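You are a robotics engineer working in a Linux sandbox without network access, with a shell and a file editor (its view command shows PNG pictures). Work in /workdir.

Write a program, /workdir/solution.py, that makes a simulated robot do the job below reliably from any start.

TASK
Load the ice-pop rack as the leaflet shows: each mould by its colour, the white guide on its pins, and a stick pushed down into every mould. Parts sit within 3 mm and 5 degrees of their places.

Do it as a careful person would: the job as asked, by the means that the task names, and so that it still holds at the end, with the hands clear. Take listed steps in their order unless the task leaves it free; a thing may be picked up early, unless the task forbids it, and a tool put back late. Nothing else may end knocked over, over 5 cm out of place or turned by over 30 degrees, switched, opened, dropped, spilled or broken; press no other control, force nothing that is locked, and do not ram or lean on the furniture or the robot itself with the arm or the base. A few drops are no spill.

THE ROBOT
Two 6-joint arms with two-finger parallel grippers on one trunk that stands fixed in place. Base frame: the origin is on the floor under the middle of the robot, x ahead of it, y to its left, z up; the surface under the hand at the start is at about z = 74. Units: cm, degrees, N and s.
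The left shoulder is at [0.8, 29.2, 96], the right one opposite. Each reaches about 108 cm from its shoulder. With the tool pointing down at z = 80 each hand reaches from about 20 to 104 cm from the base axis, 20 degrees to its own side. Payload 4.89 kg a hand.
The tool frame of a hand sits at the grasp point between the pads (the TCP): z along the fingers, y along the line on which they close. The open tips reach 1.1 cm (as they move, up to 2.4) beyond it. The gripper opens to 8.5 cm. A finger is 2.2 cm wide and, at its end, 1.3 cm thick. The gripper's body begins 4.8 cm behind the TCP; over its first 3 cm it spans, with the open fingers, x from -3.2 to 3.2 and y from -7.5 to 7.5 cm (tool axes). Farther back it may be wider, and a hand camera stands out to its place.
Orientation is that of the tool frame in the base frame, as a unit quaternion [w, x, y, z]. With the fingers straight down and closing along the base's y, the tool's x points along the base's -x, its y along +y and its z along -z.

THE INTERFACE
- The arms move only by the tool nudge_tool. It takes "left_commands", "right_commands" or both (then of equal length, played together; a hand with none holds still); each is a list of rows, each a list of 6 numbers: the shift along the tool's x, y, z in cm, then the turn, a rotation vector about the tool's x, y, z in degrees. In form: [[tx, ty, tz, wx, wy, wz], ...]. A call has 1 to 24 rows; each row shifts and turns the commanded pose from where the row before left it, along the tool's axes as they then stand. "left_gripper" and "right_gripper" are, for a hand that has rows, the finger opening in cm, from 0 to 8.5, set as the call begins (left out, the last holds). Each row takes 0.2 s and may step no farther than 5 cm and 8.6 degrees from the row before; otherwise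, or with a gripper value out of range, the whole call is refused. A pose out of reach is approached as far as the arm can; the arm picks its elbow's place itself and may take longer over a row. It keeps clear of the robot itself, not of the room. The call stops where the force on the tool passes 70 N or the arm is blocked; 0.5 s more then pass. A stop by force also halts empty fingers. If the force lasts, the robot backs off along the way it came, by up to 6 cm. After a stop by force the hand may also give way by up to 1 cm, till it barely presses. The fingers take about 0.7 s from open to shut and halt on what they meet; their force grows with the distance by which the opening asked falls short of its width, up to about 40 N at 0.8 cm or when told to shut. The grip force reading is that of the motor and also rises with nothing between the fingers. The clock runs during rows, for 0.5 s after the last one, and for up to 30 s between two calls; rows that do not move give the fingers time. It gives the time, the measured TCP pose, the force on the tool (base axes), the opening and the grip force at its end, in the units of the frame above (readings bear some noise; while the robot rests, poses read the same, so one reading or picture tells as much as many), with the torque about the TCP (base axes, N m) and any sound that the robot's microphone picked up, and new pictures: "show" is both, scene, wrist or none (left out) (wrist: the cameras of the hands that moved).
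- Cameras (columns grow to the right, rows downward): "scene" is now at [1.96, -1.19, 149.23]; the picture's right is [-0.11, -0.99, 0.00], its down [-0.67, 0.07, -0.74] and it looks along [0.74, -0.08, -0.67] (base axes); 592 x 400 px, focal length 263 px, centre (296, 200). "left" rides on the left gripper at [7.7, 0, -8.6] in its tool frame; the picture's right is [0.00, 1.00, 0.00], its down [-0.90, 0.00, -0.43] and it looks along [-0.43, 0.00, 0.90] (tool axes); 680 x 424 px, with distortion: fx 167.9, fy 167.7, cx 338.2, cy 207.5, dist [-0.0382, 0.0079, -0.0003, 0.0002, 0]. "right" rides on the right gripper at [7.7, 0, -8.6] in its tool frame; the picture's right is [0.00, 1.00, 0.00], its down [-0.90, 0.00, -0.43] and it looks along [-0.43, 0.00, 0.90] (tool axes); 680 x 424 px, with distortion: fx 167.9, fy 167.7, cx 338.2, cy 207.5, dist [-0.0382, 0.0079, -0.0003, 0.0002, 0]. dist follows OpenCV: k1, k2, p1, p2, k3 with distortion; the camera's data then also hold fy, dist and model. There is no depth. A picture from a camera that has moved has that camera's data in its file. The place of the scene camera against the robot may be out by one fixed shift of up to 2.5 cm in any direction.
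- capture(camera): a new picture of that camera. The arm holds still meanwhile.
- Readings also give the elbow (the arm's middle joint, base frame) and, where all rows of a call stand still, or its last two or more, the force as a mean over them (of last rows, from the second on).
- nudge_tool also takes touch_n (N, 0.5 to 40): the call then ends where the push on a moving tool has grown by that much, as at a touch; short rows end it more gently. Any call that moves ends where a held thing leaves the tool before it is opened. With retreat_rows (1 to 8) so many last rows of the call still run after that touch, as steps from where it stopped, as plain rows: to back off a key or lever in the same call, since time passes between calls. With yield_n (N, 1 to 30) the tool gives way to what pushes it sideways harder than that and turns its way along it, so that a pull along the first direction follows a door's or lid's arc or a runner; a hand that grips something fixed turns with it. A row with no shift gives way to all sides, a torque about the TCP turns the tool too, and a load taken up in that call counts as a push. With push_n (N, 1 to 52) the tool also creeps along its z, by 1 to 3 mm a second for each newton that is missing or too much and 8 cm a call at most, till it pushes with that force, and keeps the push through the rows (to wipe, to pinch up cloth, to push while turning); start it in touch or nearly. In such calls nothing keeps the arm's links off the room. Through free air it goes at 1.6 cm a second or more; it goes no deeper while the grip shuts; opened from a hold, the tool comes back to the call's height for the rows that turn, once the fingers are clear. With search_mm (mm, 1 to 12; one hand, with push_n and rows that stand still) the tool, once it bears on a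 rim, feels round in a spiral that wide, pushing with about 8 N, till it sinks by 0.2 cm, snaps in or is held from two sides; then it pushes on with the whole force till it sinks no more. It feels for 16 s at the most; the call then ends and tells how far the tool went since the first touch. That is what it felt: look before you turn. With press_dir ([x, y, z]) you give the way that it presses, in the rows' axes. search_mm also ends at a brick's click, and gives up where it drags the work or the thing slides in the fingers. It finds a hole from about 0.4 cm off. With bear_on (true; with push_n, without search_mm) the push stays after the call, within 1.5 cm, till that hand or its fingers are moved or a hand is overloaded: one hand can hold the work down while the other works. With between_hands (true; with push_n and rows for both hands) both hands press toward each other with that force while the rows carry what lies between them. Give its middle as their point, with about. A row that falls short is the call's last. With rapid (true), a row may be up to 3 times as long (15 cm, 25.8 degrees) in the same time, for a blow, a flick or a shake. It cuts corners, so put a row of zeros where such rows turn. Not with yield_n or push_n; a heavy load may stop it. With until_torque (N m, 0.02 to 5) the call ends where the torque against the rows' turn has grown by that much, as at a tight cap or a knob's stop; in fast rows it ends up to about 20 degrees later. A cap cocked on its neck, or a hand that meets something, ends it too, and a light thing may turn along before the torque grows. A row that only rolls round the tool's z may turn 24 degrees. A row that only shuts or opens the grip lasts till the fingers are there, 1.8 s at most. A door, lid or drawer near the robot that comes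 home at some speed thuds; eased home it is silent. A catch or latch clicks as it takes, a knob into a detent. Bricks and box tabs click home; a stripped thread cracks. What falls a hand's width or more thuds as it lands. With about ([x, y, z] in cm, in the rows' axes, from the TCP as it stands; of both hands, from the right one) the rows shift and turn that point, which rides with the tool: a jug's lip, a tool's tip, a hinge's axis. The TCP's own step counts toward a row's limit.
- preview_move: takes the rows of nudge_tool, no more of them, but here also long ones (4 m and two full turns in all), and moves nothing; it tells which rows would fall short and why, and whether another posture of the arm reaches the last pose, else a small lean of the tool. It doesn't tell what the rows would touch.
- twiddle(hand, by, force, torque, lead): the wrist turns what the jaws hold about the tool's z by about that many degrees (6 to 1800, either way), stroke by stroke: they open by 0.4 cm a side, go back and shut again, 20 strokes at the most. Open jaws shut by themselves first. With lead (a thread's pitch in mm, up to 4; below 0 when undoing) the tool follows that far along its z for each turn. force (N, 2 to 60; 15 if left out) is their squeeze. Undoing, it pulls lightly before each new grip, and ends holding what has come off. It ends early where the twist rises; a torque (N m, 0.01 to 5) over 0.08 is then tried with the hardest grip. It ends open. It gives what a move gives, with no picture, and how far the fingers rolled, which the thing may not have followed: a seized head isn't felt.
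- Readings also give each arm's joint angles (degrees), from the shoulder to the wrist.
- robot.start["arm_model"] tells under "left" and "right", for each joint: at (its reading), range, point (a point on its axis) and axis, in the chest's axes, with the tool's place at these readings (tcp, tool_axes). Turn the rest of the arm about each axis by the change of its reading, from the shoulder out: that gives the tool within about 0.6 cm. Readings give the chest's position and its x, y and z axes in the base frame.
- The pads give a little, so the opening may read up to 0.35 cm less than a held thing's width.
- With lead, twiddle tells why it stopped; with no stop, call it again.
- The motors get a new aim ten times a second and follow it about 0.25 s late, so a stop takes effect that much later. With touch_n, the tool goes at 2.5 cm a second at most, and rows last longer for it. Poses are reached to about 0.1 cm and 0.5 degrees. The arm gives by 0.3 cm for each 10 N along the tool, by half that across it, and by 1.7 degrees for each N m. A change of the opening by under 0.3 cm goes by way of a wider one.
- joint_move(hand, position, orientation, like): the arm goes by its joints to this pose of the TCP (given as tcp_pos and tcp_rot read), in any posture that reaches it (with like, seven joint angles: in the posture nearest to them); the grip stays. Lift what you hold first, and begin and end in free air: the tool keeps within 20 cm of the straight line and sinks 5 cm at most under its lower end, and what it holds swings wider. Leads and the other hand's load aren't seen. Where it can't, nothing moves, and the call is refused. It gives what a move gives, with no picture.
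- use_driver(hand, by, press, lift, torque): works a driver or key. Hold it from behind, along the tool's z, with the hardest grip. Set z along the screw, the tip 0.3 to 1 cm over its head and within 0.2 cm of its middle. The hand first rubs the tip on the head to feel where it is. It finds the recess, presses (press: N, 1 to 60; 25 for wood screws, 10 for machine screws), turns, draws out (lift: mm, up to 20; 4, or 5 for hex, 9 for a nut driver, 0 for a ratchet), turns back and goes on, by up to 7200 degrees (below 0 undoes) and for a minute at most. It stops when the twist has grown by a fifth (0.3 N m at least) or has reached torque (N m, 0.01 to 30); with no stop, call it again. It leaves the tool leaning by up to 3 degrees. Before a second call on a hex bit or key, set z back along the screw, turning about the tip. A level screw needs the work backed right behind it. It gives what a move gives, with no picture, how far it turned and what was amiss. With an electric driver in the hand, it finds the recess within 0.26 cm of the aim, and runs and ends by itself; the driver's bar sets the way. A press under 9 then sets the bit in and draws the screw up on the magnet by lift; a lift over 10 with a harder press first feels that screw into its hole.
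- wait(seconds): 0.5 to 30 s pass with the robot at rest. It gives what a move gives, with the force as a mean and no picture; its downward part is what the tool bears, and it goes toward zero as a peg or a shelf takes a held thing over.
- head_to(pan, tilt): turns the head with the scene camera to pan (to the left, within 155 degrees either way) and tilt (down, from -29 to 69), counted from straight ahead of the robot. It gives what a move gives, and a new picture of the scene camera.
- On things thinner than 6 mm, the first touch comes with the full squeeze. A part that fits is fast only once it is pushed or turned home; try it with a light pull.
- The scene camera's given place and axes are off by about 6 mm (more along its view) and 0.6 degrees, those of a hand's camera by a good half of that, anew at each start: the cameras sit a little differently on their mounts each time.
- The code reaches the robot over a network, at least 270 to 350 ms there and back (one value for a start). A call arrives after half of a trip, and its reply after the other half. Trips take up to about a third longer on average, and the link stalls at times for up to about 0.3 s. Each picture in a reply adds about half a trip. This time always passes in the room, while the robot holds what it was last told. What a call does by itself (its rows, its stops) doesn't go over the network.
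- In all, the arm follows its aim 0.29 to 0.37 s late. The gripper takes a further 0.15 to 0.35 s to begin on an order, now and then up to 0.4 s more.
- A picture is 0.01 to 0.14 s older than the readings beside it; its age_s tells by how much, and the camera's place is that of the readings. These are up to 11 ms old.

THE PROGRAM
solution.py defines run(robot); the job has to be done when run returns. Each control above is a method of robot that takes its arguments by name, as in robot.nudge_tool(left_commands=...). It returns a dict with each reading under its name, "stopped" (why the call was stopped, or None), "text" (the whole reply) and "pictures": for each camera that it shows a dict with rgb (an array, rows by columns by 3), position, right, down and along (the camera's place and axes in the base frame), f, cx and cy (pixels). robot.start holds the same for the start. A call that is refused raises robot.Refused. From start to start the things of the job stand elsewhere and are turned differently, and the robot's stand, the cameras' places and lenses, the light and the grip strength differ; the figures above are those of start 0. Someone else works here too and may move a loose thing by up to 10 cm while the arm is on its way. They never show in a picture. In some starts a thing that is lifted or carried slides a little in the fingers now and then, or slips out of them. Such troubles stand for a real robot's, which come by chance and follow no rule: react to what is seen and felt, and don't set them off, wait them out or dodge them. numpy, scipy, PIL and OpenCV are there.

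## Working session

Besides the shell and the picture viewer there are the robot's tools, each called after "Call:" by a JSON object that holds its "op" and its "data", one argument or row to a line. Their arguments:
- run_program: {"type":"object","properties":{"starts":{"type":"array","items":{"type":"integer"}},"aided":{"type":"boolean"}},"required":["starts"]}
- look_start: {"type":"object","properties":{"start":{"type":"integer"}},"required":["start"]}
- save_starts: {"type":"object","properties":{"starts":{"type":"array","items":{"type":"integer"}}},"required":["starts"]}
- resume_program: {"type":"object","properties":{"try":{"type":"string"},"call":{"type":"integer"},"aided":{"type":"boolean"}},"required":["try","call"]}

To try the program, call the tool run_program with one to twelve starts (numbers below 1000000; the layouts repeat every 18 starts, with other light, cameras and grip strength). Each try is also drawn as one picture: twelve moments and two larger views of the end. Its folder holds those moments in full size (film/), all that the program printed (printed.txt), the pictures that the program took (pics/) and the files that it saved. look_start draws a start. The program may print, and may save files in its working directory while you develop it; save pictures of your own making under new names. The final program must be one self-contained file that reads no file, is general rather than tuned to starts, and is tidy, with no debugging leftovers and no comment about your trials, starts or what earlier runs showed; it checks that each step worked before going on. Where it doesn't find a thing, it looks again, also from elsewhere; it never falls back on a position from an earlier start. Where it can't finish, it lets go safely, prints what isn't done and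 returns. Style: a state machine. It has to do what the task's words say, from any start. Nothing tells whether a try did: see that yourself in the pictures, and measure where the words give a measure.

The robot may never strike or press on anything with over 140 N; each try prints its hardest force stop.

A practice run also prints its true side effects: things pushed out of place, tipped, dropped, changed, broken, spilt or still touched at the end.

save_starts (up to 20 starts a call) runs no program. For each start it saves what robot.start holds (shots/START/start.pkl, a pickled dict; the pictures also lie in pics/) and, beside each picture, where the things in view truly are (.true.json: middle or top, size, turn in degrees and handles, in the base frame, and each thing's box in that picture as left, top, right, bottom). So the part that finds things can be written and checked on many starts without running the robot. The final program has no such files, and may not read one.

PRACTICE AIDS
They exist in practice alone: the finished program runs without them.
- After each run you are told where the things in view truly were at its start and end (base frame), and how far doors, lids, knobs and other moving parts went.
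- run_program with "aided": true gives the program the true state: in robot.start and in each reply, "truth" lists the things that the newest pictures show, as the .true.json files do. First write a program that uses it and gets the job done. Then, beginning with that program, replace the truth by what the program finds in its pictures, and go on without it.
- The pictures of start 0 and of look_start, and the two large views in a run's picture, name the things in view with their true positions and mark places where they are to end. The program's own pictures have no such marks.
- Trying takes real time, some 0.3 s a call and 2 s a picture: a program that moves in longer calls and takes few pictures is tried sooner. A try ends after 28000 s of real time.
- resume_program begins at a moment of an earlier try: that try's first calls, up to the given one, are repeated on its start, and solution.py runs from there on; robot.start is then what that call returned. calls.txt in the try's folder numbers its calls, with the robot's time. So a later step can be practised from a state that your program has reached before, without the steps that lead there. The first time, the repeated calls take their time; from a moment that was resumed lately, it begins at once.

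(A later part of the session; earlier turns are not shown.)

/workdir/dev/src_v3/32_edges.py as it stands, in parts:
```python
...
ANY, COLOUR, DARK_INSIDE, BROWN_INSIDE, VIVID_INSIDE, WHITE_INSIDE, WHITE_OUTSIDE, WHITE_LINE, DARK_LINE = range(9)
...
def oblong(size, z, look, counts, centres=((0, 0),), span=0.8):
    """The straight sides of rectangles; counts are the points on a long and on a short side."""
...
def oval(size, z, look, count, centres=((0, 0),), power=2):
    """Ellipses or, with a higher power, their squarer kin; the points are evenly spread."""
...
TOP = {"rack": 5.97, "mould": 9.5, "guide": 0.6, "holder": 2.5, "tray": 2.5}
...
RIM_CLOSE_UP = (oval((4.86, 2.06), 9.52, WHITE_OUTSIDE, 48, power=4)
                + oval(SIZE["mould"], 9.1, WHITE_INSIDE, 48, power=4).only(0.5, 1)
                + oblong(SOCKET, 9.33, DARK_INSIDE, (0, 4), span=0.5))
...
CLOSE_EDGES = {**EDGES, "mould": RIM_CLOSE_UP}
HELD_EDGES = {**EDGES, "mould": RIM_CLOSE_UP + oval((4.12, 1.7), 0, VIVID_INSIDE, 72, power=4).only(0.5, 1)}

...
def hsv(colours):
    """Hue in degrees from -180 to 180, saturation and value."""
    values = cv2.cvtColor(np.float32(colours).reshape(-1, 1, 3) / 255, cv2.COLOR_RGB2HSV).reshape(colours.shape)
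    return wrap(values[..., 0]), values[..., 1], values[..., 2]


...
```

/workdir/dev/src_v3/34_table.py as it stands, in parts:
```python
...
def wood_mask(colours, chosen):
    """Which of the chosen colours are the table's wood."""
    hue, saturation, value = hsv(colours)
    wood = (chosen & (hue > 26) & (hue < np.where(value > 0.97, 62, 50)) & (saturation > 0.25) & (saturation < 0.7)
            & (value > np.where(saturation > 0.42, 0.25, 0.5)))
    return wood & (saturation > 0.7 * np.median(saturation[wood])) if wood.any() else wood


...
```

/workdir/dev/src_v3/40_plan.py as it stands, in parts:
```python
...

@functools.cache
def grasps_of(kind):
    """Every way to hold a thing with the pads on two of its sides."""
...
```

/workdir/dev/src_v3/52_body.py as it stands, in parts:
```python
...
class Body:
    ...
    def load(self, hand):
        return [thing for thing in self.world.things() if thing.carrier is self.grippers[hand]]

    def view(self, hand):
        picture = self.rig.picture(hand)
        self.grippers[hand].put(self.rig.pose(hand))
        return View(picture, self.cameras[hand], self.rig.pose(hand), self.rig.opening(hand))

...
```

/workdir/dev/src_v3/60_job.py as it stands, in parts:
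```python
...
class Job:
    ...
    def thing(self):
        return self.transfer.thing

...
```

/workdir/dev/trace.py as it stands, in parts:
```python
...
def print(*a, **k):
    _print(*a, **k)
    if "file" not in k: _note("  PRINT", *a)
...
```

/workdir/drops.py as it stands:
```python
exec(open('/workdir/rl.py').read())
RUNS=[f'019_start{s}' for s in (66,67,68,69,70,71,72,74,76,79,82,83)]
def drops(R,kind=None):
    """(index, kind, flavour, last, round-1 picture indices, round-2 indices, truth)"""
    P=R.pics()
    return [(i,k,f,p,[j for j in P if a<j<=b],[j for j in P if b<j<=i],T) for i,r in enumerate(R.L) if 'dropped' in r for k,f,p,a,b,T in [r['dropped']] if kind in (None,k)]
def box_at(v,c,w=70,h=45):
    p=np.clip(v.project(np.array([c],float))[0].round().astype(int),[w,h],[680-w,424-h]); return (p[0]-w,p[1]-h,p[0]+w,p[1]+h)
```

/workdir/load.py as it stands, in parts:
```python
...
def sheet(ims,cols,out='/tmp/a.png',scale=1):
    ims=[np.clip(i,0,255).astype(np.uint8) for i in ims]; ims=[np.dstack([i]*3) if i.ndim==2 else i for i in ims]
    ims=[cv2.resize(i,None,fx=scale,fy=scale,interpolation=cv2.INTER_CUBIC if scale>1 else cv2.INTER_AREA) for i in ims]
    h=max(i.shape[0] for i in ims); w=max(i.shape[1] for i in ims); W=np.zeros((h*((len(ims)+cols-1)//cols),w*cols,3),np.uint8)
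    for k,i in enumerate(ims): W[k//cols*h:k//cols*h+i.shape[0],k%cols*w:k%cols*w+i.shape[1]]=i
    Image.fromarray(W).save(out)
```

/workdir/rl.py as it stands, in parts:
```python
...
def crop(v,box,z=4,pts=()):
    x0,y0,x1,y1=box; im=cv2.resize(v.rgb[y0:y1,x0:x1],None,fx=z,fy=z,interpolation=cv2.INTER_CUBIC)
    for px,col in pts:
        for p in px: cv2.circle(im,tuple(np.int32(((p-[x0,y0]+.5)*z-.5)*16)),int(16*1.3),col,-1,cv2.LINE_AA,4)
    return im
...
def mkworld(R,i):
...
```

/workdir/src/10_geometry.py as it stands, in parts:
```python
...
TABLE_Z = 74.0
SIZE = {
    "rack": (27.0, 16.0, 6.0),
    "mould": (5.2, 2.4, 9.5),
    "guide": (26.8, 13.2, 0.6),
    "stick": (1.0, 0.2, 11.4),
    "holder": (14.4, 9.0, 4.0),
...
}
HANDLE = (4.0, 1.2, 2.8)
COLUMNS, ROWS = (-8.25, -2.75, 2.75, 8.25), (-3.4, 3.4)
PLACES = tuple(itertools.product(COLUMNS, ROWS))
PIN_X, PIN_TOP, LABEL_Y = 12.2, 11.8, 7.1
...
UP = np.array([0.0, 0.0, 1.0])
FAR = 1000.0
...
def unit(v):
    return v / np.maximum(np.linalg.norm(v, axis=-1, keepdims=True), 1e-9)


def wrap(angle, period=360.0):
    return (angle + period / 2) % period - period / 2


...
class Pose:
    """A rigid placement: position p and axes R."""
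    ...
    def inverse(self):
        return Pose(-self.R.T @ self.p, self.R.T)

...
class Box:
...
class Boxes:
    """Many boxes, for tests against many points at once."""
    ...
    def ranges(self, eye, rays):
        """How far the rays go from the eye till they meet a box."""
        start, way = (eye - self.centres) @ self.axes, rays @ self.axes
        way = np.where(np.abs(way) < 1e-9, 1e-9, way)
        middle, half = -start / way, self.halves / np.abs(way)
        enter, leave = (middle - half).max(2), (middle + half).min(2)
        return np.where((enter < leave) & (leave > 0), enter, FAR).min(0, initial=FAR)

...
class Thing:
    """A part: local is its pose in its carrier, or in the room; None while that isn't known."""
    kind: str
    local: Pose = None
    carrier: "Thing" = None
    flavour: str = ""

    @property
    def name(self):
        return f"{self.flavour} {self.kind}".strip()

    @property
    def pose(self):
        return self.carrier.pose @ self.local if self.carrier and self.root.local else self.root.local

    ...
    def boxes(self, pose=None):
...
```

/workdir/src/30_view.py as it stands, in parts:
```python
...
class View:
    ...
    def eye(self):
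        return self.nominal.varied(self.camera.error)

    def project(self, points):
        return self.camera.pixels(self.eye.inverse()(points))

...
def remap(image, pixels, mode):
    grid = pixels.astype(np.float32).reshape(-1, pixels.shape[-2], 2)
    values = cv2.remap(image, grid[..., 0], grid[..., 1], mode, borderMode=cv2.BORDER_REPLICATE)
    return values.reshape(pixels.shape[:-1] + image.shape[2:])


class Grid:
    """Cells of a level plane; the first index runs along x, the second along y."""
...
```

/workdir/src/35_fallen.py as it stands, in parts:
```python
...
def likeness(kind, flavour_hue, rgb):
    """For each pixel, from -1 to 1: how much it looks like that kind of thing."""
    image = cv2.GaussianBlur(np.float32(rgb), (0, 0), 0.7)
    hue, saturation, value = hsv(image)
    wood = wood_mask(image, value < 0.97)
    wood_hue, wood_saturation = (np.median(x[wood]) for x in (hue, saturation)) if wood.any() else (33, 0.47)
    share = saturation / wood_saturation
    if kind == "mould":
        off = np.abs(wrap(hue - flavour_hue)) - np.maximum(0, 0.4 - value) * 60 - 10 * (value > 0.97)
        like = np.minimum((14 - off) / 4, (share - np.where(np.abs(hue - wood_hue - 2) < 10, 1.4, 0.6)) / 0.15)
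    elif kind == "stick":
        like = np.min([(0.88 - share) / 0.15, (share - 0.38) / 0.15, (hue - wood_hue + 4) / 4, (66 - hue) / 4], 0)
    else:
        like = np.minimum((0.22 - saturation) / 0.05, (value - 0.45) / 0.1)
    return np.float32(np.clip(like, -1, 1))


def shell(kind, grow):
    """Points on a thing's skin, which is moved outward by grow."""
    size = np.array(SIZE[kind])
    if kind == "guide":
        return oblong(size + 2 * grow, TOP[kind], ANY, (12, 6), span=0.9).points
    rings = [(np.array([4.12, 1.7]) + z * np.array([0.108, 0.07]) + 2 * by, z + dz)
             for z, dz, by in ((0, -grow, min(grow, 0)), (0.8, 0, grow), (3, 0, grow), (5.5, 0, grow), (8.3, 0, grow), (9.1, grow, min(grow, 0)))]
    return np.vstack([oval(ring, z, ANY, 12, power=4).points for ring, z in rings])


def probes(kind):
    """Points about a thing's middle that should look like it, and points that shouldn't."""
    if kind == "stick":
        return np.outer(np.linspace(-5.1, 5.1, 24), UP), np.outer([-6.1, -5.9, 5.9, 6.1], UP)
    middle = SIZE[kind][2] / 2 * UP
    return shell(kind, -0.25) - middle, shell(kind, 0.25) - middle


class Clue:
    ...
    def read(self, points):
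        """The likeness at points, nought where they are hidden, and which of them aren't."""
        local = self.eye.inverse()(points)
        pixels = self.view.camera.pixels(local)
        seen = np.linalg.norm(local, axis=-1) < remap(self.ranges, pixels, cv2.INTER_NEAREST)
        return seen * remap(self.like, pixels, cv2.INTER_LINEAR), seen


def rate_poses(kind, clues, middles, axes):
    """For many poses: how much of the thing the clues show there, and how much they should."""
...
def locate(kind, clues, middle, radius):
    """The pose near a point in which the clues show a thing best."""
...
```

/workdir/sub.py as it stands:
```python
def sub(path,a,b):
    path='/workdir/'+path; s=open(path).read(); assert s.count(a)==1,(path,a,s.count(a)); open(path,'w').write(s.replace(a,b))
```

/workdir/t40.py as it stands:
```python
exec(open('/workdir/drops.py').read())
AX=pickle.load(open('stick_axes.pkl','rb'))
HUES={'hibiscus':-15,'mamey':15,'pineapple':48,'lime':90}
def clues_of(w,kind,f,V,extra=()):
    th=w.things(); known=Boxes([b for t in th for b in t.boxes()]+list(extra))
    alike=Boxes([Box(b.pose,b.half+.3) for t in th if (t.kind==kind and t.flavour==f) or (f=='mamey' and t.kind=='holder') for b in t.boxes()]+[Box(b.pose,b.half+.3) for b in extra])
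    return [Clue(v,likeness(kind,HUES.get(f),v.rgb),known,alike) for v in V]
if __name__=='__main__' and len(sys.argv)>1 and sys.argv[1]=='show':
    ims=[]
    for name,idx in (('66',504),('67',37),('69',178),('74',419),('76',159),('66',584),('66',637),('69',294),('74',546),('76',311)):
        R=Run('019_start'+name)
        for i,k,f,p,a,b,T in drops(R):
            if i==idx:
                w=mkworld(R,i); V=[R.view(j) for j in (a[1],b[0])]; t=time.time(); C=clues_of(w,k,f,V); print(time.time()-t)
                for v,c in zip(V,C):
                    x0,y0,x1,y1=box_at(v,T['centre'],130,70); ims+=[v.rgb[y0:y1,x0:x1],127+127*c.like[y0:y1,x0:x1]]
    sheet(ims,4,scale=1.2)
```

View /tmp/a.png

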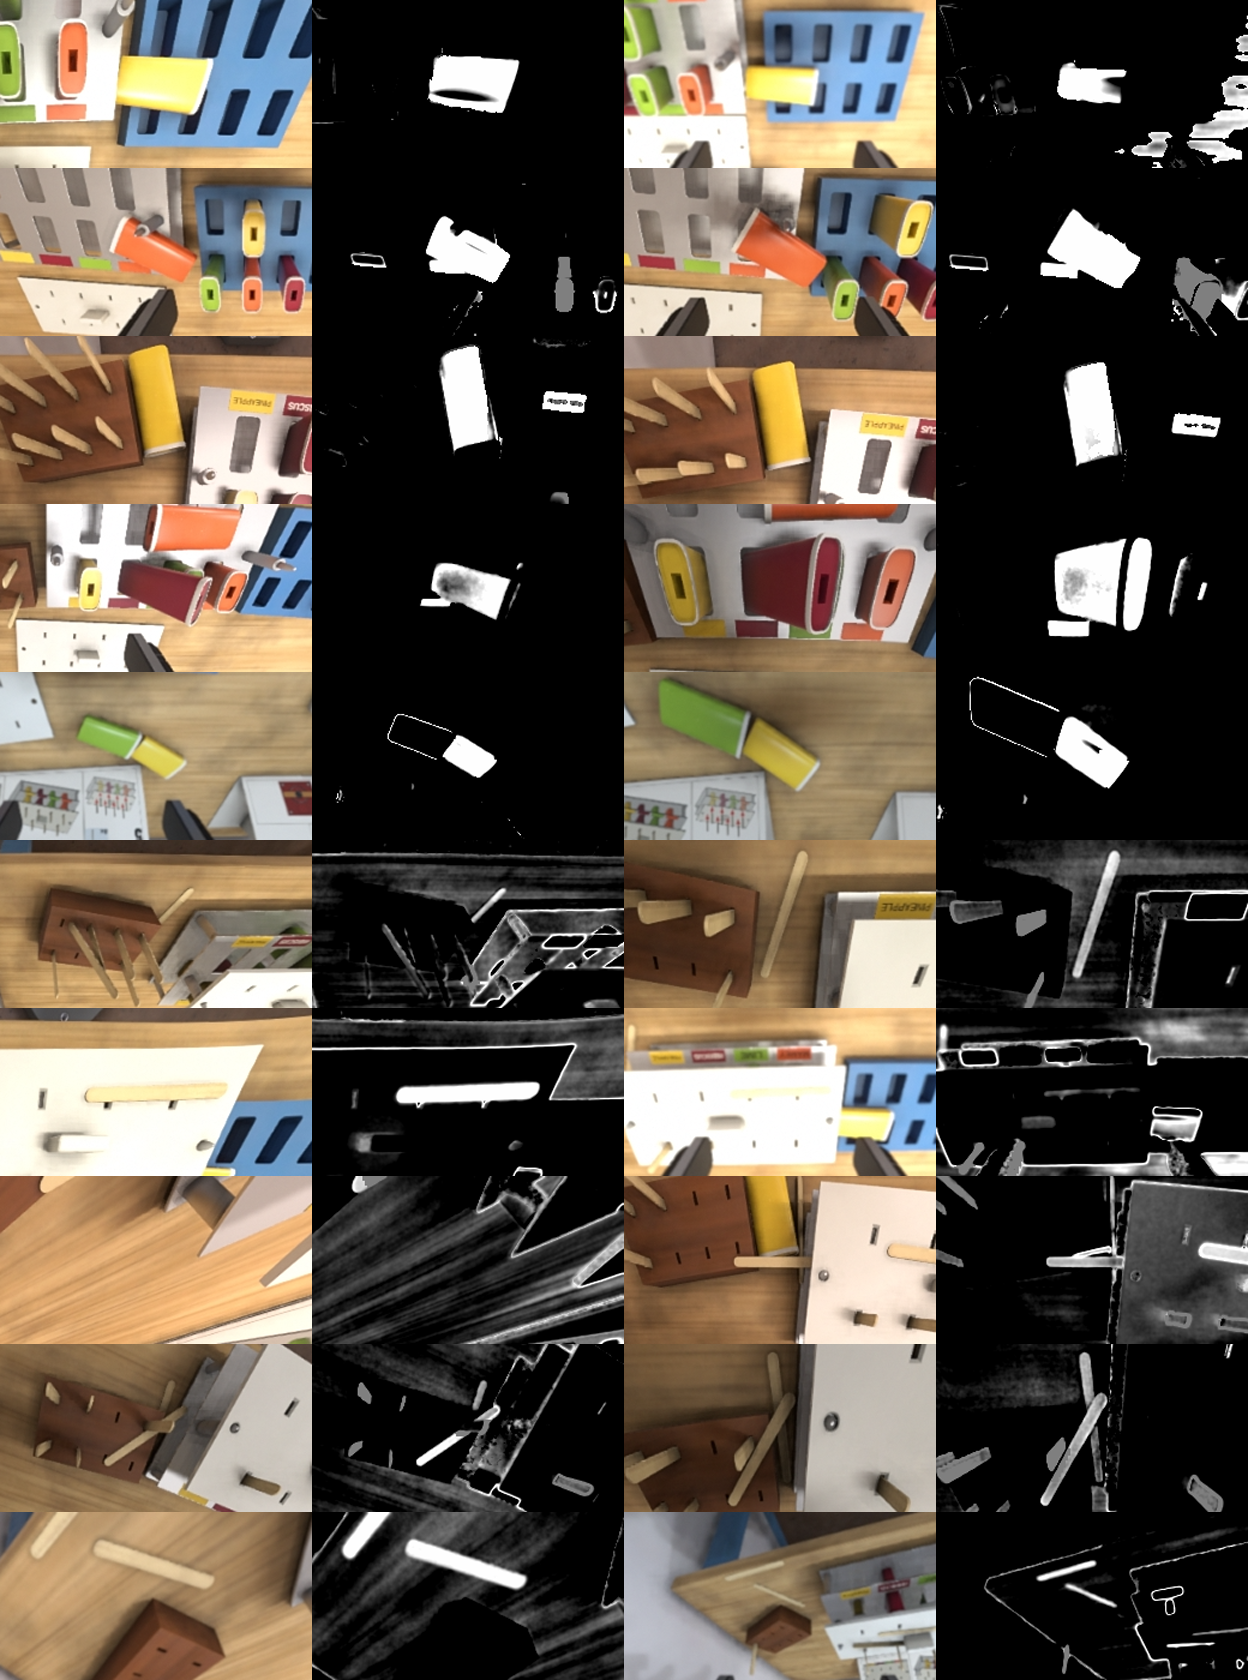

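```bash
cd /workdir && python3 - <<'EOF'
exec(open('/workdir/sub.py').read())
f='src/35_fallen.py'
sub(f,'''        like = np.min([(0.88 - share) / 0.15, (share - 0.38) / 0.15, (hue - wood_hue + 4) / 4, (66 - hue) / 4], 0)''',
'''        like = np.min([(0.92 - share) / 0.15, (share - np.where(value > 0.97, 0.22, 0.38)) / 0.15, (hue - wood_hue + 4) / 4, (66 - hue) / 4], 0)''')
sub(f,"    return np.float32(np.clip(like, -1, 1))","    return cv2.morphologyEx(np.float32(np.clip(like, -1, 1)), cv2.MORPH_OPEN, np.ones((3, 3)))")
sub(f,'''    if kind == "guide":
        return oblong(size + 2 * grow, TOP[kind], ANY, (12, 6), span=0.9).points
''','''    if kind == "guide":
        return oblong(size + 2 * grow, TOP[kind], ANY, (12, 6), span=0.9).points
    if kind == "stick":
        sides = [(side * (0.5 + grow), 0, z) for side in (-1, 1) for z in np.linspace(0.6, 10.8, 16)]
        return np.array(sides + [(x, 0, z) for x in (-0.1, 0.1) for z in (-grow, size[2] + grow)])
''')
sub(f,'''    if kind == "stick":
        return np.outer(np.linspace(-5.1, 5.1, 24), UP), np.outer([-6.1, -5.9, 5.9, 6.1], UP)
''','')
sub(f,'''    if kind == "stick":
        return like[:, :n].mean(1) - 0.2 * np.maximum(like[:, n:], 0).mean(1), seen[:, :n].mean(1)
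''','')
sub(f,'def probes(kind)','@functools.cache\ndef probes(kind)')
EOF
cat > t41.py <<'EOF'
__name__='x'
exec(open('/workdir/t40.py').read())
kind=sys.argv[1]; res={}; runs=RUNS[int(sys.argv[2])::2]
for name in runs:
    R=Run(name); extra=[]
    for i,k,f,p,a,b,T in drops(R):
        if k!=kind: continue
        w=mkworld(R,i); t0=time.time(); V=[R.view(j) for j in a]; C=clues_of(w,k,f,V,extra if k=='stick' else ())
        m1,A1=locate(k,C,p,15); s1=rate_poses(k,C,m1[None],A1[None]); t1=time.time()-t0
        line=f"{name[-2:]} {i:4d} {f[:4]} r1 {s1[0][0]:.2f}/{s1[1][0]:.2f}"
        m2,A2=m1,A1; C2=C
        if T: line+=f" e {np.linalg.norm(m1-T['centre']):.1f}"
        if b:
            C2=C+clues_of(w,k,f,[R.view(j) for j in b],extra if k=='stick' else ())
            m2,A2=locate(k,C2,np.array(T['centre']),8); s2=rate_poses(k,C2,m2[None],A2[None]); lean=Pose(m2,A2).lean
            if k=='stick': lean=min((lean,180-lean),key=lambda x:abs(x-T['tilt']))
            line+=f" | r2 {s2[0][0]:.2f}/{s2[1][0]:.2f} e {np.round(m2-T['centre'],1)} lean {lean:.0f}/{T['tilt']} xz {A2[2,0]:.2f}"
            if k=='stick':
                c,d=AX.get((name[-2:],i),(np.array(T['centre']),UP)); x=unit(np.cross(d,UP+1e-3))
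                extra.append(Box(Pose(c,np.c_[x,np.cross(d,x),d]),np.array(SIZE[k])/2))
        else: line+=f" | truth {T and T['centre']}"
        res[name,i]=(m1,A1,m2,A2); print(line,flush=True)
print(t1); pickle.dump(res,open(f'/tmp/res_{kind}{sys.argv[2]}.pkl','wb'))
EOF
export OMP_NUM_THREADS=1 OPENBLAS_NUM_THREADS=1; (python3 t41.py stick 0 > /tmp/s0 2>&1 & python3 t41.py stick 1 > /tmp/s1 2>&1; wait); cat /tmp/s0 /tmp/s1
```

```text
Traceback (most recent call last):
  File "/workdir/t41.py", line 2, in <module>
    exec(open('/workdir/t40.py').read())
    ~~~~^^^^^^^^^^^^^^^^^^^^^^^^^^^^^^^^
  File "<string>", line 1, in <module>
  File "<string>", line 1, in <module>
  File "<string>", line 1, in <module>
  File "<string>", line 2, in <module>
  File "/workdir/src/10_geometry.py", line 165, in <module>
    @dataclass(eq=False)
     ~~~~~~~~~^^^^^^^^^^
AttributeError: 'NoneType' object has no attribute '__dict__'. Did you mean: '__dir__'?
Traceback (most recent call last):
  File "/workdir/t41.py", line 2, in <module>
    exec(open('/workdir/t40.py').read())
    ~~~~^^^^^^^^^^^^^^^^^^^^^^^^^^^^^^^^
  File "<string>", line 1, in <module>
  File "<string>", line 1, in <module>
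  File "<string>", line 1, in <module>
  File "<string>", line 2, in <module>
  File "/workdir/src/10_geometry.py", line 165, in <module>
    @dataclass(eq=False)
     ~~~~~~~~~^^^^^^^^^^
AttributeError: 'NoneType' object has no attribute '__dict__'. Did you mean: '__dir__'?
```

```bash
cd /workdir && sed -i 's/    carrier: "Thing" = None/    carrier: object = None/' src/10_geometry.py && sed -i 1d t41.py && export OMP_NUM_THREADS=1 OPENBLAS_NUM_THREADS=1; (python3 t41.py stick 0 > /tmp/s0 2>&1 & python3 t41.py stick 1 > /tmp/s1 2>&1; wait); cat /tmp/s0 /tmp/s1
```

```text
66  535  r1 0.22/1.00 | truth []
66  566  r1 0.47/1.00 e 17.3 | r2 0.17/0.68 e [-0.4 -1.9  0.1] lean 18/2 xz -0.07
66  584  r1 0.57/0.64 e 0.1 | r2 0.75/0.80 e [-0.   0.   0.1] lean 90/90 xz -0.04
66  597  r1 0.30/1.00 e 13.3 | r2 0.00/0.01 e [ 2.4 -3.8 -6.1] lean 53/1 xz -0.22
66  637  r1 1.24/1.00 e 0.1 | r2 1.19/1.00 e [ 0. -0.  0.] lean 90/90 xz -0.06
68  248  r1 1.02/0.83 e 0.2 | r2 1.04/0.85 e [0.2 0.  0.1] lean 115/114 xz -0.21
68  281  r1 0.43/0.97 e 98.9 | truth [50.8, -36.2, 0.1]
68  322  r1 1.25/0.86 e 9.2 | r2 0.97/0.74 e [-7.4  2.9  4.6] lean 89/1 xz -0.16
68  427  r1 1.28/0.84 e 0.1 | r2 1.36/0.91 e [ 0.1  0.1 -0.1] lean 91/91 xz -0.24
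70  689  r1 0.50/0.58 e 0.5 | r2 0.74/0.74 e [ 0.1 -0.  -0.1] lean 95/93 xz -0.38
70  725  r1 0.65/0.65 e 0.3 | r2 0.58/0.56 e [ 0.2  0.1 -0.1] lean 88/90 xz 0.35
70  761  r1 0.72/0.78 e 0.1 | r2 0.74/0.79 e [0.1 0.1 0.1] lean 53/53 xz 0.09
70  793  r1 0.91/0.99 | truth []
76  198  r1 1.43/0.98 e 0.1 | r2 1.44/0.99 e [ 0. -0.  0.] lean 89/90 xz -0.12
76  236  r1 0.55/0.50 e 6.3 | r2 0.77/0.75 e [-0.   0.1  0.1] lean 91/90 xz 0.25
76  273  r1 0.93/0.97 e 0.1 | r2 0.83/0.98 e [ 0.1  0.1 -0.1] lean 90/90 xz 0.89
76  311  r1 0.78/0.67 e 0.1 | r2 0.92/0.84 e [0.  0.1 0.1] lean 90/90 xz 0.29
82  568  r1 1.42/0.97 e 0.2 | r2 1.46/0.97 e [-0.  0.  0.] lean 90/90 xz -0.25
82  607  r1 0.40/0.50 e 2.6 | r2 0.58/0.64 e [-0.1  0.  -0. ] lean 90/90 xz -0.05
82  643  r1 1.22/1.00 e 0.2 | r2 1.15/0.95 e [-0.   0.1  0. ] lean 90/90 xz -0.28
82  738  r1 0.63/1.00 e 28.5 | r2 0.96/0.94 e [-0.  0.  0.] lean 91/90 xz 0.47
7.758918523788452
69  219  r1 1.20/1.00 e 0.2 | r2 1.22/1.00 e [ 0.1 -0.1  0.1] lean 91/90 xz 0.11
69  256  r1 0.36/0.50 e 26.5 | r2 0.19/0.43 e [1.8 0.6 1. ] lean 96/95 xz -0.09
69  294  r1 0.54/0.66 e 0.1 | r2 0.60/0.73 e [ 0.1  0.1 -0. ] lean 79/78 xz 0.26
69  334  r1 0.57/0.87 | truth []
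71  196  r1 1.03/1.00 e 0.2 | r2 0.99/1.00 e [ 0.1 -0.  -0.1] lean 90/90 xz 0.53
71  233  r1 0.64/0.81 e 0.5 | r2 0.61/0.84 e [ 0.2 -0.2 -0.3] lean 89/89 xz -0.64
71  277  r1 0.98/0.97 e 0.2 | r2 0.97/0.99 e [-0.1 -0.   0.1] lean 89/90 xz -0.11
71  318  r1 1.00/0.79 e 18.5 | r2 0.19/0.49 e [-6.4 -0.1  8.2] lean 43/0 xz -0.68
74  510  r1 0.80/0.85 e 0.1 | r2 0.83/0.87 e [0.  0.  0.1] lean 87/90 xz -0.21
74  546  r1 0.15/0.25 e 7.6 | r2 0.11/0.46 e [-3.5 -0.7 -3.7] lean 159/90 xz 0.12
74  659  r1 1.38/0.97 e 0.2 | r2 1.39/0.99 e [-0.   0.2  0. ] lean 90/90 xz 0.18
74  760  r1 0.48/0.50 e 0.1 | r2 0.80/0.75 e [-0.1  0.1  0.1] lean 90/90 xz -0.13
74  938  r1 0.56/0.76 e 6.3 | r2 0.57/0.78 e [-4.5 -1.6 -4.1] lean 89/43 xz -0.07
74 1116  r1 0.78/0.97 | truth []
79  984  r1 0.25/0.98 e 14.9 | r2 0.19/0.98 e [ 5.4 11.2 -9.8] lean 87/20 xz -0.31
79 1019  r1 0.31/0.47 e 83.9 | truth [76.4, -27.6, 0.1]
79 1034  r1 0.22/1.00 e 12.9 | r2 0.18/0.85 e [ 5.1  6.6 -7.1] lean 56/2 xz 0.23
79 1071  r1 0.48/0.50 e 90.7 | truth [23.9, 13.2, 0.1]
79 1120  r1 0.27/1.00 e 13.0 | r2 0.09/0.72 e [6.1 6.4 1. ] lean 86/1 xz -0.10
83  214  r1 1.18/0.88 e 0.1 | r2 1.20/0.94 e [ 0. -0.  0.] lean 90/90 xz -0.09
83  251  r1 1.03/0.98 e 0.1 | r2 1.04/0.99 e [ 0.  -0.   0.1] lean 94/92 xz 0.22
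83  284  r1 0.32/0.50 | truth []
83  321  r1 1.07/1.00 e 0.1 | r2 0.96/0.90 e [0.1 0.1 0.1] lean 90/90 xz -0.28
7.310755491256714
```

```bash
cd /workdir && cat > t42.py <<'EOF'
exec(open('/workdir/t40.py').read())
kind=sys.argv[1]; which=int(sys.argv[2]); res={**pickle.load(open(f'/tmp/res_{kind}0.pkl','rb')),**pickle.load(open(f'/tmp/res_{kind}1.pkl','rb'))}
ims=[]
for key in sys.argv[3:]:
    n,idx=key.split('/'); R=Run('019_start'+n)
    for i,k,f,p,a,b,T in drops(R):
        if i==int(idx):
            m,A=res['019_start'+n,i][2*which:2*which+2]; print(key,m,Pose(m,A).lean)
            for j in (a,b)[which][:4]:
                v=R.view(j); P=m+probes(k)[1]@A.T; ims.append(crop(v,box_at(v,m,90,50),2,[(v.project(P),(255,0,0) if f!='mamey' else (0,0,255))]))
sheet(ims,4)
EOF
python3 t42.py stick 0 66/566 68/281 69/334 79/1019 79/1071 83/284 82/738 69/256
```

```text
66/566 [ 67.08 -39.83  84.54] 90.70421668930175
68/281 [ 93.49 -10.31  85.42] 90.0448771204294
69/334 [ 75.65 -33.03  74.16] 89.87374586843558
79/1019 [ 56.55 -21.03  81.36] 11.204551740932416
79/1071 [ 56.32 -16.34  79.46] 88.83216115313694
83/284 [ 72.29 -15.16  74.01] 4.400233526116609
82/738 [ 79.26 -29.29  85.09] 89.08986223382736
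69/256 [ 89.56 -31.24  87.32] 58.642803369204174
```

View /tmp/a.png

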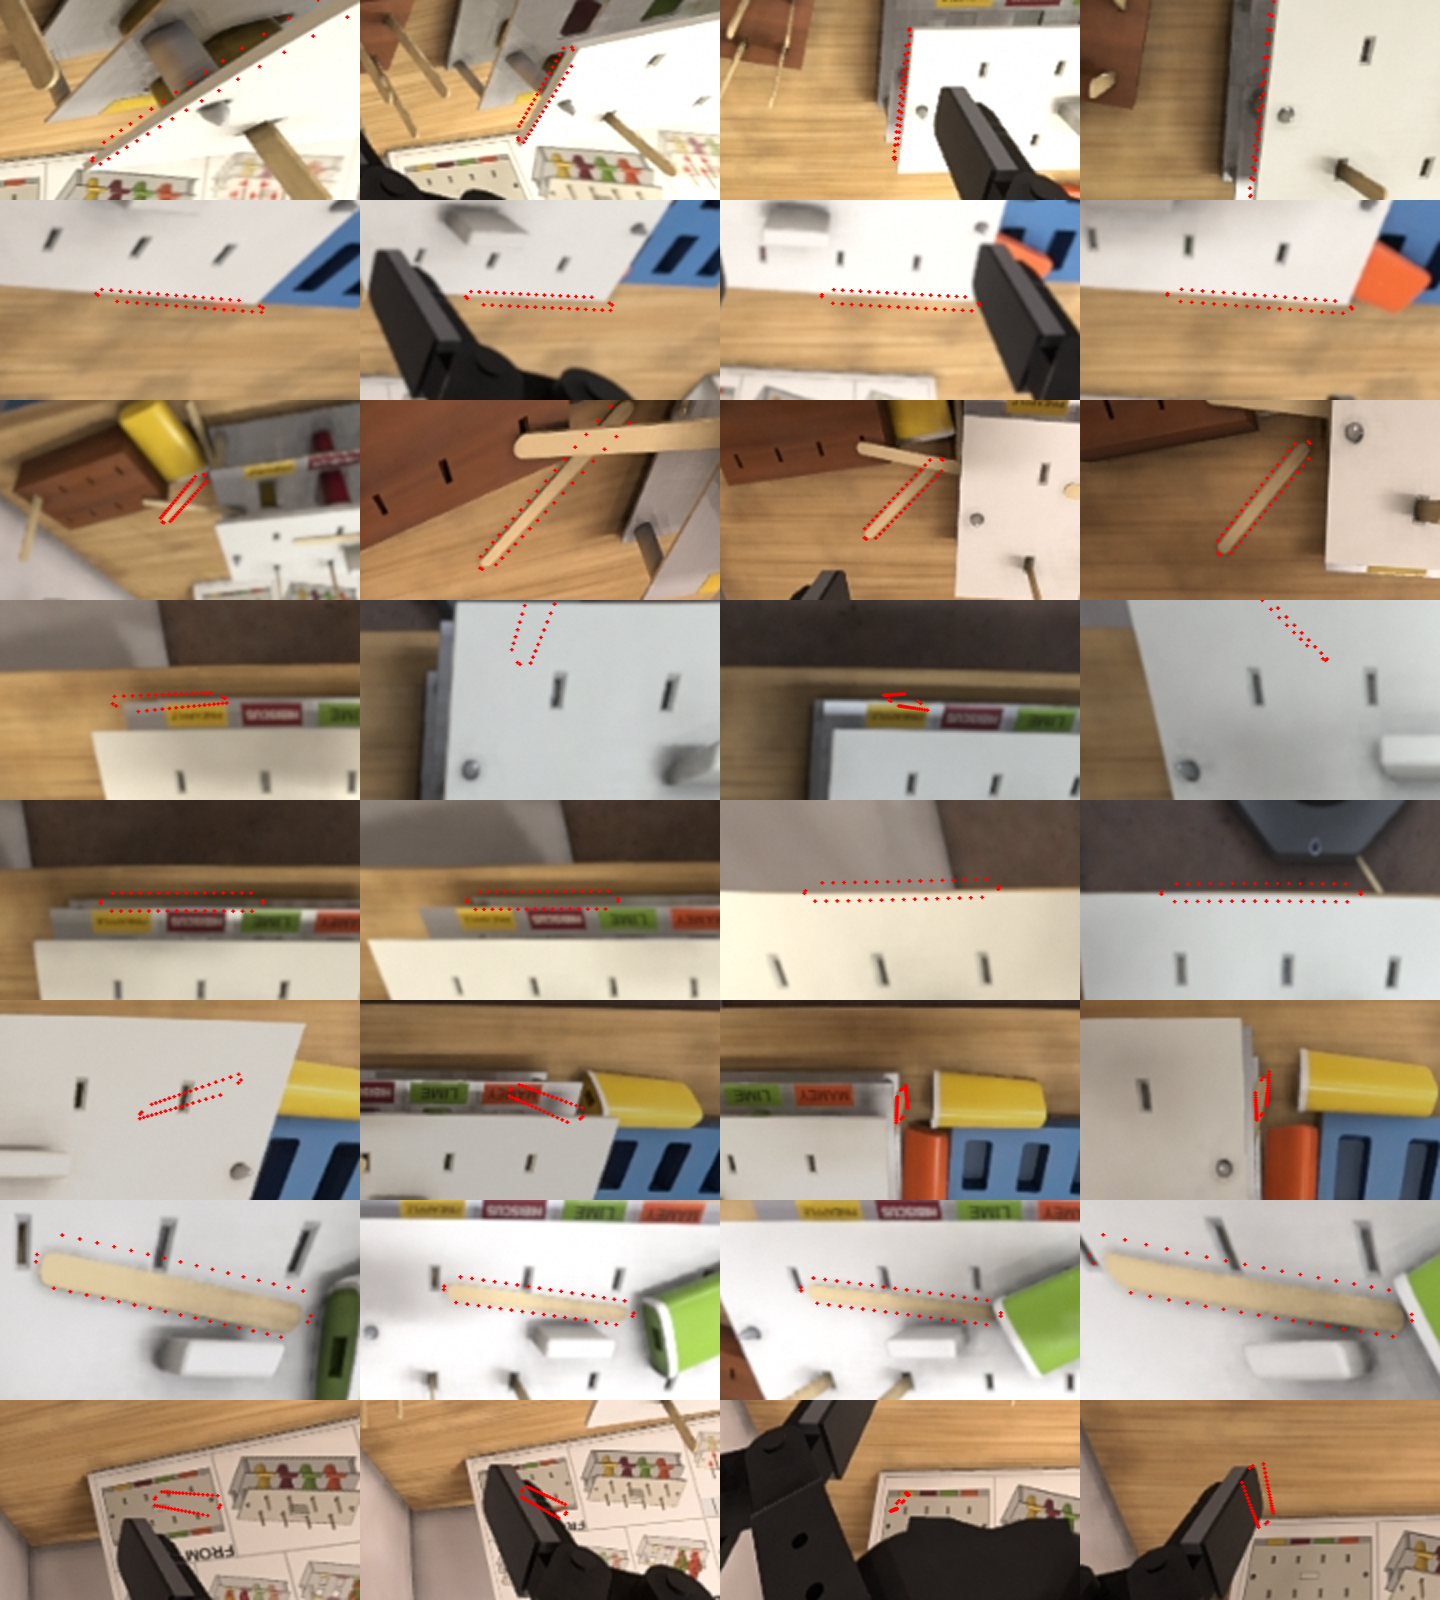

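```bash
cd /workdir && cat > src/35_fallen.py <<'EOF'

# --------------------------------------------------------------- things that lie anyhow

def likeness(kind, flavour_hue, rgb, no_table):
    """For each pixel, from -1 to 1: how much it looks like that kind of thing.

    Colours are judged against the table's wood, from which a stick differs only by being paler.
    """
    image = cv2.GaussianBlur(np.float32(rgb), (0, 0), 0.7)
    hue, saturation, value = hsv(image)
    glaring = value > 0.97
    wood = wood_mask(image, ~glaring)
    wood_hue, wood_saturation = (np.median(x[wood]) for x in (hue, saturation)) if wood.any() else (33, 0.47)
    vivid = saturation / wood_saturation
    if kind == "mould":
        off = np.abs(wrap(hue - flavour_hue)) - 60 * np.maximum(0, 0.4 - value) - 10 * glaring
        margins = [(14 - off) / 4, (vivid - np.where(np.abs(hue - wood_hue - 2) < 10, 1.4, 0.6)) / 0.15]
    elif kind == "stick":
        margins = [(np.where(no_table, 1.4, 0.92) - vivid) / 0.15, (vivid - np.where(glaring, 0.22, 0.38)) / 0.15,
                   (hue - wood_hue + np.where(no_table, 7, 4)) / 4, (66 - hue) / 4]
    else:
        margins = [(0.22 - saturation) / 0.05, (value - 0.45) / 0.1]
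    return cv2.morphologyEx(np.float32(np.clip(np.min(margins, 0), -1, 1)), cv2.MORPH_OPEN, np.ones((3, 3)))


class Clue:
    """What a view tells of a sought thing. Known things hide it; their outlines and lookalikes tell nothing."""

    def __init__(self, view, kind, flavour_hue, known, alike, plain):
        self.view, self.eye = view, view.eye
        rays = view.camera.rays() @ self.eye.R.T
        known, alike, plain = (cv2.resize(np.float32(boxes.ranges(self.eye.p, rays.reshape(-1, 3))).reshape(rays.shape[:2]),
                                          view.camera.size, interpolation=cv2.INTER_NEAREST) for boxes in (known, alike, plain))
        like = likeness(kind, flavour_hue, view.rgb, plain < FAR)
        outlines = cv2.morphologyEx(np.uint8(plain < FAR), cv2.MORPH_GRADIENT, np.ones((7, 7))) > 0
        explained = (alike < np.minimum(known + 0.1, FAR)) | (outlines & (kind == "stick"))
        self.like, self.ranges = np.where(explained, np.minimum(like, 0), like), np.where(view.blind, 0, known + 0.4)

    def read(self, points):
        """The likeness at points, nought where they are hidden, and which of them aren't."""
        local = self.eye.inverse()(points)
        pixels = self.view.camera.pixels(local)
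        seen = np.linalg.norm(local, axis=-1) < remap(self.ranges, pixels, cv2.INTER_NEAREST)
        return seen * remap(self.like, pixels, cv2.INTER_LINEAR), seen


@functools.cache
def skin(kind, grow):
    """Points on a thing's skin, which is moved outward by grow, counted from its middle."""
    size = np.array(SIZE[kind])
    if kind == "guide":
        points = oblong(size + 2 * grow, TOP[kind], ANY, (12, 6), span=0.9).points
    elif kind == "stick":
        points = [(side * (size[0] / 2 + grow), 0, z) for side in (-1, 1) for z in np.linspace(0.6, size[2] - 0.6, 16)]
        points += [(x, 0, z) for x in (-0.1, 0.1) for z in (-grow, size[2] + grow)]
    else:
        rings = [(-grow, min(grow, 0)), (0.8, grow), (3, grow), (5.5, grow), (8.3, grow), (RIM_FOOT + grow, min(grow, 0))]
        points = np.vstack([oval(MOULD_FOOT + (size[:2] - MOULD_FOOT) * z / size[2] + 2 * by, z, ANY, 12, power=4).points
                            for z, by in rings])
    return points - size[2] / 2 * UP


def evidence(kind, clues, middles, axes):
    """For each clue and pose: how much of the thing shows there, and how much of it should."""
    points = middles[:, None] + np.vstack([skin(kind, -0.25), skin(kind, 0.25)]) @ axes.transpose(0, 2, 1)
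    like, seen = np.moveaxis([clue.read(points) for clue in clues], 1, 0)
    (inner, outer), seen = np.split(like, 2, axis=2), np.split(seen, 2, axis=2)[0]
    return (inner - 0.6 * outer * seen).mean(2), seen.mean(2)


def merit(kind, clues, middles, axes):
    """The evidence of all clues but the best, since a single view doesn't tell the depth."""
    shown = evidence(kind, clues, middles, axes)[0]
    return shown.sum(0) - 0.7 * shown.max(0)


def climb(kind, clues, middles, axes, rng):
    """Improve poses by random steps, dropping the poorer ones on the way; gives the best."""
    size = np.array(SIZE[kind])
    spread = np.r_[0.3 + size / 12, [1.5 / np.delete(size, k).max() for k in range(3)]]
    for _ in range(36):
        count = 600 // len(middles)
        steps = rng.normal(size=(len(middles), count, 6)) * spread * 0.03 ** rng.random((len(middles), count, 1))
        steps *= (rng.random(steps.shape) < 0.6) & (np.arange(count) > 0)[:, None]
        tried = ((middles[:, None] + steps[..., :3] @ axes.transpose(0, 2, 1)).reshape(-1, 3),
                 axes.repeat(count, 0) @ Rotation.from_rotvec(steps[..., 3:].reshape(-1, 3)).as_matrix())
        merits = merit(kind, clues, *tried).reshape(-1, count)
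        kept = np.argsort(-merits.max(1))[:max(3, round(len(middles) * 0.88))]
        middles, axes = (each[kept * count + merits[kept].argmax(1)] for each in tried)
    return Pose(middles[0], axes[0]) @ Pose(-size[2] / 2 * UP)


def locate(kind, clues, middle, radius):
    """The pose near a point in which the clues show a thing best."""
    rng, (cell, count) = np.random.default_rng(0), (0.35, 30000) if kind == "stick" else (0.8, 6000)
    grid = Grid(np.subtract(middle[:2], radius), np.add(middle[:2], radius), cell)
    points = np.array([grid.points(TABLE_Z + z) for z in np.arange(0.1, 18, cell)])
    weights = np.maximum(sum(clue.read(points)[0] for clue in clues) / len(clues), 1e-3).ravel() ** 3.0
    middles = points.reshape(-1, 3)[rng.choice(weights.size, count, p=weights / weights.sum())]
    tilts = np.where(rng.random(count) < 0.5, rng.choice((0, 90), count), rng.uniform(0, 180, count))
    angles = np.c_[rng.uniform(0, 360, count), tilts, rng.choice((0, 90), count)]
    axes = Rotation.from_euler("ZYZ", angles, degrees=True).as_matrix()
    best = np.argsort(-merit(kind, clues, middles, axes))[:60]
    return climb(kind, clues, middles[best], axes[best], rng)


def plainness(kind, clues, pose):
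    """How plainly the clues show a thing at a pose (1.6 at the most), and how many full sights of it they give."""
    shown, seen = evidence(kind, clues, pose(SIZE[kind][2] / 2 * UP)[None], pose.R[None])
    return float(shown.sum() / (seen.sum() + 0.05)), float(seen.sum())
EOF
python3 - <<'EOF'
exec(open('/workdir/sub.py').read())
sub('src/10_geometry.py','HANDLE = (4.0, 1.2, 2.8)\n','HANDLE = (4.0, 1.2, 2.8)\nMOULD_FOOT, RIM_FOOT = np.array([4.12, 1.7]), 9.1\n')
sub('src/32_edges.py','oval(SIZE["mould"], 9.1, WHITE_INSIDE','oval(SIZE["mould"], RIM_FOOT, WHITE_INSIDE')
sub('src/32_edges.py','oval((4.12, 1.7), 0,','oval(MOULD_FOOT, 0,')
s=open('t40.py').read()
s=s.replace("return [Clue(v,likeness(kind,HUES.get(f),v.rgb),known,alike) for v in V]","plain=Boxes([b for t in th if t.kind in('guide','holder','tray') for b in t.boxes()]); return [Clue(v,kind,HUES.get(f),known,alike,plain) for v in V]")
open('t40.py','w').write(s)
EOF
cat > t41.py <<'EOF'
exec(open('/workdir/t40.py').read())
kind=sys.argv[1]; res={}; runs=RUNS[int(sys.argv[2])::2]; mid=lambda P:P(SIZE[kind][2]/2*UP)
for name in runs:
    R=Run(name); extra=[]
    for i,k,f,p,a,b,T in drops(R):
        if k!=kind: continue
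        w=mkworld(R,i); t0=time.time(); V=[R.view(j) for j in a]; C=clues_of(w,k,f,V,extra if k=='stick' else ())
        P1=P2=locate(k,C,p,22); t1=time.time()-t0
        line=f"{name[-2:]} {i:4d} {f[:4]} r1 %.2f/%.1f"%plainness(k,C,P1)
        if T: line+=f" e {np.linalg.norm(mid(P1)-T['centre']):.1f}"
        if b:
            C2=C+clues_of(w,k,f,[R.view(j) for j in b],extra if k=='stick' else ())
            P2=locate(k,C2,np.array(T['centre']),8); lean=P2.lean
            if k=='stick': lean=min((lean,180-lean),key=lambda x:abs(x-T['tilt']))
            line+=" | r2 %.2f/%.1f"%plainness(k,C2,P2)+f" e {np.round(mid(P2)-T['centre'],1)} lean {lean:.0f}/{T['tilt']}"+(f" xz {P2.R[2,0]:.2f}" if k=='mould' else '')
            if k=='stick':
                c,d=AX.get((name[-2:],i),(np.array(T['centre']),UP)); x=unit(np.cross(d,UP+1e-3))
                extra.append(Box(Pose(c,np.c_[x,np.cross(d,x),d]),np.array(SIZE[k])/2))
        else: line+=f" | truth {T and T['centre']}"
        res[name,i]=(mid(P1),P1.R,mid(P2),P2.R); print(line,flush=True)
print(t1); pickle.dump(res,open(f'/tmp/res_{kind}{sys.argv[2]}.pkl','wb'))
EOF
sed -i 's/probes(k)\[1\]/skin(k,.25)/' t42.py
export OMP_NUM_THREADS=1 OPENBLAS_NUM_THREADS=1; (python3 t41.py stick 0 > /tmp/s0 2>&1 & python3 t41.py stick 1 > /tmp/s1 2>&1; wait); cat /tmp/s0 /tmp/s1
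```

```text
66  535  r1 0.59/3.5 | truth []
66  566  r1 0.82/3.4 e 3.1 | r2 0.86/7.4 e [-0.1 -0.8  3.1] lean 21/2
66  584  r1 0.96/2.6 e 0.1 | r2 0.99/6.3 e [-0.1  0.1  0.1] lean 90/90
66  597  r1 0.84/2.1 e 6.2 | r2 0.54/7.1 e [-0.9 -4.3  3.2] lean 20/1
66  637  r1 1.23/4.0 e 0.1 | r2 1.19/8.0 e [ 0.  -0.1 -0. ] lean 90/90
68  248  r1 1.04/3.2 e 0.2 | r2 1.02/6.9 e [ 0.2 -0.1  0.1] lean 113/114
68  281  r1 0.28/3.9 e 98.9 | truth [50.8, -36.2, 0.1]
68  322  r1 1.46/3.4 e 9.2 | r2 1.44/5.9 e [-7.4  2.9  4.6] lean 89/1
68  427  r1 1.56/3.4 e 0.1 | r2 1.55/7.2 e [ 0.1  0.1 -0. ] lean 91/91
70  689  r1 0.86/2.5 e 1.3 | r2 1.05/5.9 e [ 0.1  0.  -0. ] lean 95/93
70  725  r1 0.86/2.6 e 0.3 | r2 0.86/4.5 e [ 0.3 -0.1 -0.1] lean 92/90
70  761  r1 0.86/3.1 e 0.1 | r2 0.88/6.2 e [0.1 0.  0. ] lean 54/53
70  793  r1 0.85/3.9 | truth []
76  198  r1 1.46/3.9 e 0.1 | r2 1.49/7.8 e [ 0.1  0.  -0. ] lean 90/90
76  236  r1 1.25/2.0 e 6.4 | r2 1.10/6.0 e [-0.   0.1  0.1] lean 89/90
76  273  r1 0.96/3.9 e 0.2 | r2 0.87/7.8 e [ 0.1  0.  -0.1] lean 90/90
76  311  r1 1.22/2.7 e 0.1 | r2 1.13/6.7 e [0.  0.1 0.1] lean 90/90
82  568  r1 1.46/3.9 e 0.2 | r2 1.52/7.8 e [-0.   0.   0.1] lean 90/90
82  607  r1 0.96/2.0 e 4.6 | r2 1.06/5.1 e [-0.1  0.   0. ] lean 90/90
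82  643  r1 1.20/4.0 e 0.1 | r2 1.20/7.6 e [-0.   0.1  0. ] lean 90/90
82  738  r1 0.88/3.6 e 0.1 | r2 1.01/7.6 e [-0.1  0.   0.1] lean 91/90
9.107916355133057
69  219  r1 1.16/4.0 e 0.3 | r2 1.24/8.0 e [ 0.1 -0.1  0.1] lean 89/90
69  256  r1 0.28/3.7 e 27.7 | r2 0.45/3.4 e [1.8 0.5 0.9] lean 96/95
69  294  r1 0.71/2.6 e 0.1 | r2 0.76/5.7 e [ 0.1  0.  -0.1] lean 80/78
69  334  r1 0.68/3.5 | truth []
71  196  r1 1.06/4.0 e 0.2 | r2 1.05/8.0 e [ 0.1 -0.1 -0.1] lean 90/90
71  233  r1 0.87/3.2 e 0.5 | r2 0.80/6.8 e [ 0.2 -0.2 -0.3] lean 89/89
71  277  r1 1.11/3.9 e 0.1 | r2 1.07/7.9 e [-0.1  0.   0.1] lean 91/90
71  318  r1 1.19/3.2 e 18.6 | r2 0.50/2.6 e [-6.1  2.9  5.2] lean 47/0
74  510  r1 1.09/3.4 e 0.3 | r2 1.09/6.9 e [ 0.  -0.   0.2] lean 89/90
74  546  r1 0.63/1.5 e 38.2 | r2 0.52/3.1 e [-0.2 -0.  -0.2] lean 95/90
74  659  r1 1.43/3.9 e 0.2 | r2 1.44/7.9 e [-0.   0.2  0. ] lean 91/90
74  760  r1 1.10/2.0 e 0.2 | r2 1.13/6.0 e [-0.1  0.1  0.1] lean 90/90
74  938  r1 0.77/3.0 e 6.3 | r2 0.73/6.2 e [-4.5 -1.6 -4. ] lean 89/43
74 1116  r1 0.74/3.8 | truth []
79  984  r1 0.47/3.8 e 0.2 | r2 0.61/7.4 e [-0.   0.2  0.1] lean 21/20
79 1019  r1 0.84/1.8 e 83.2 | truth [76.4, -27.6, 0.1]
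79 1034  r1 0.18/4.0 e 13.0 | r2 0.18/6.6 e [ 5.   9.7 -6.3] lean 89/2
79 1071  r1 1.07/2.0 e 90.6 | truth [23.9, 13.2, 0.1]
79 1120  r1 0.24/4.0 e 31.3 | r2 0.22/4.8 e [-7.8  0.2 11.5] lean 52/1
83  214  r1 1.36/3.5 e 0.1 | r2 1.31/7.5 e [-0.1  0.  -0. ] lean 90/90
83  251  r1 1.04/3.9 e 0.2 | r2 1.04/7.9 e [-0.  -0.   0.1] lean 93/92
83  284  r1 0.67/2.0 | truth []
83  321  r1 1.05/4.0 e 0.2 | r2 1.06/7.2 e [0.1 0.1 0.1] lean 90/90
9.577582836151123
```

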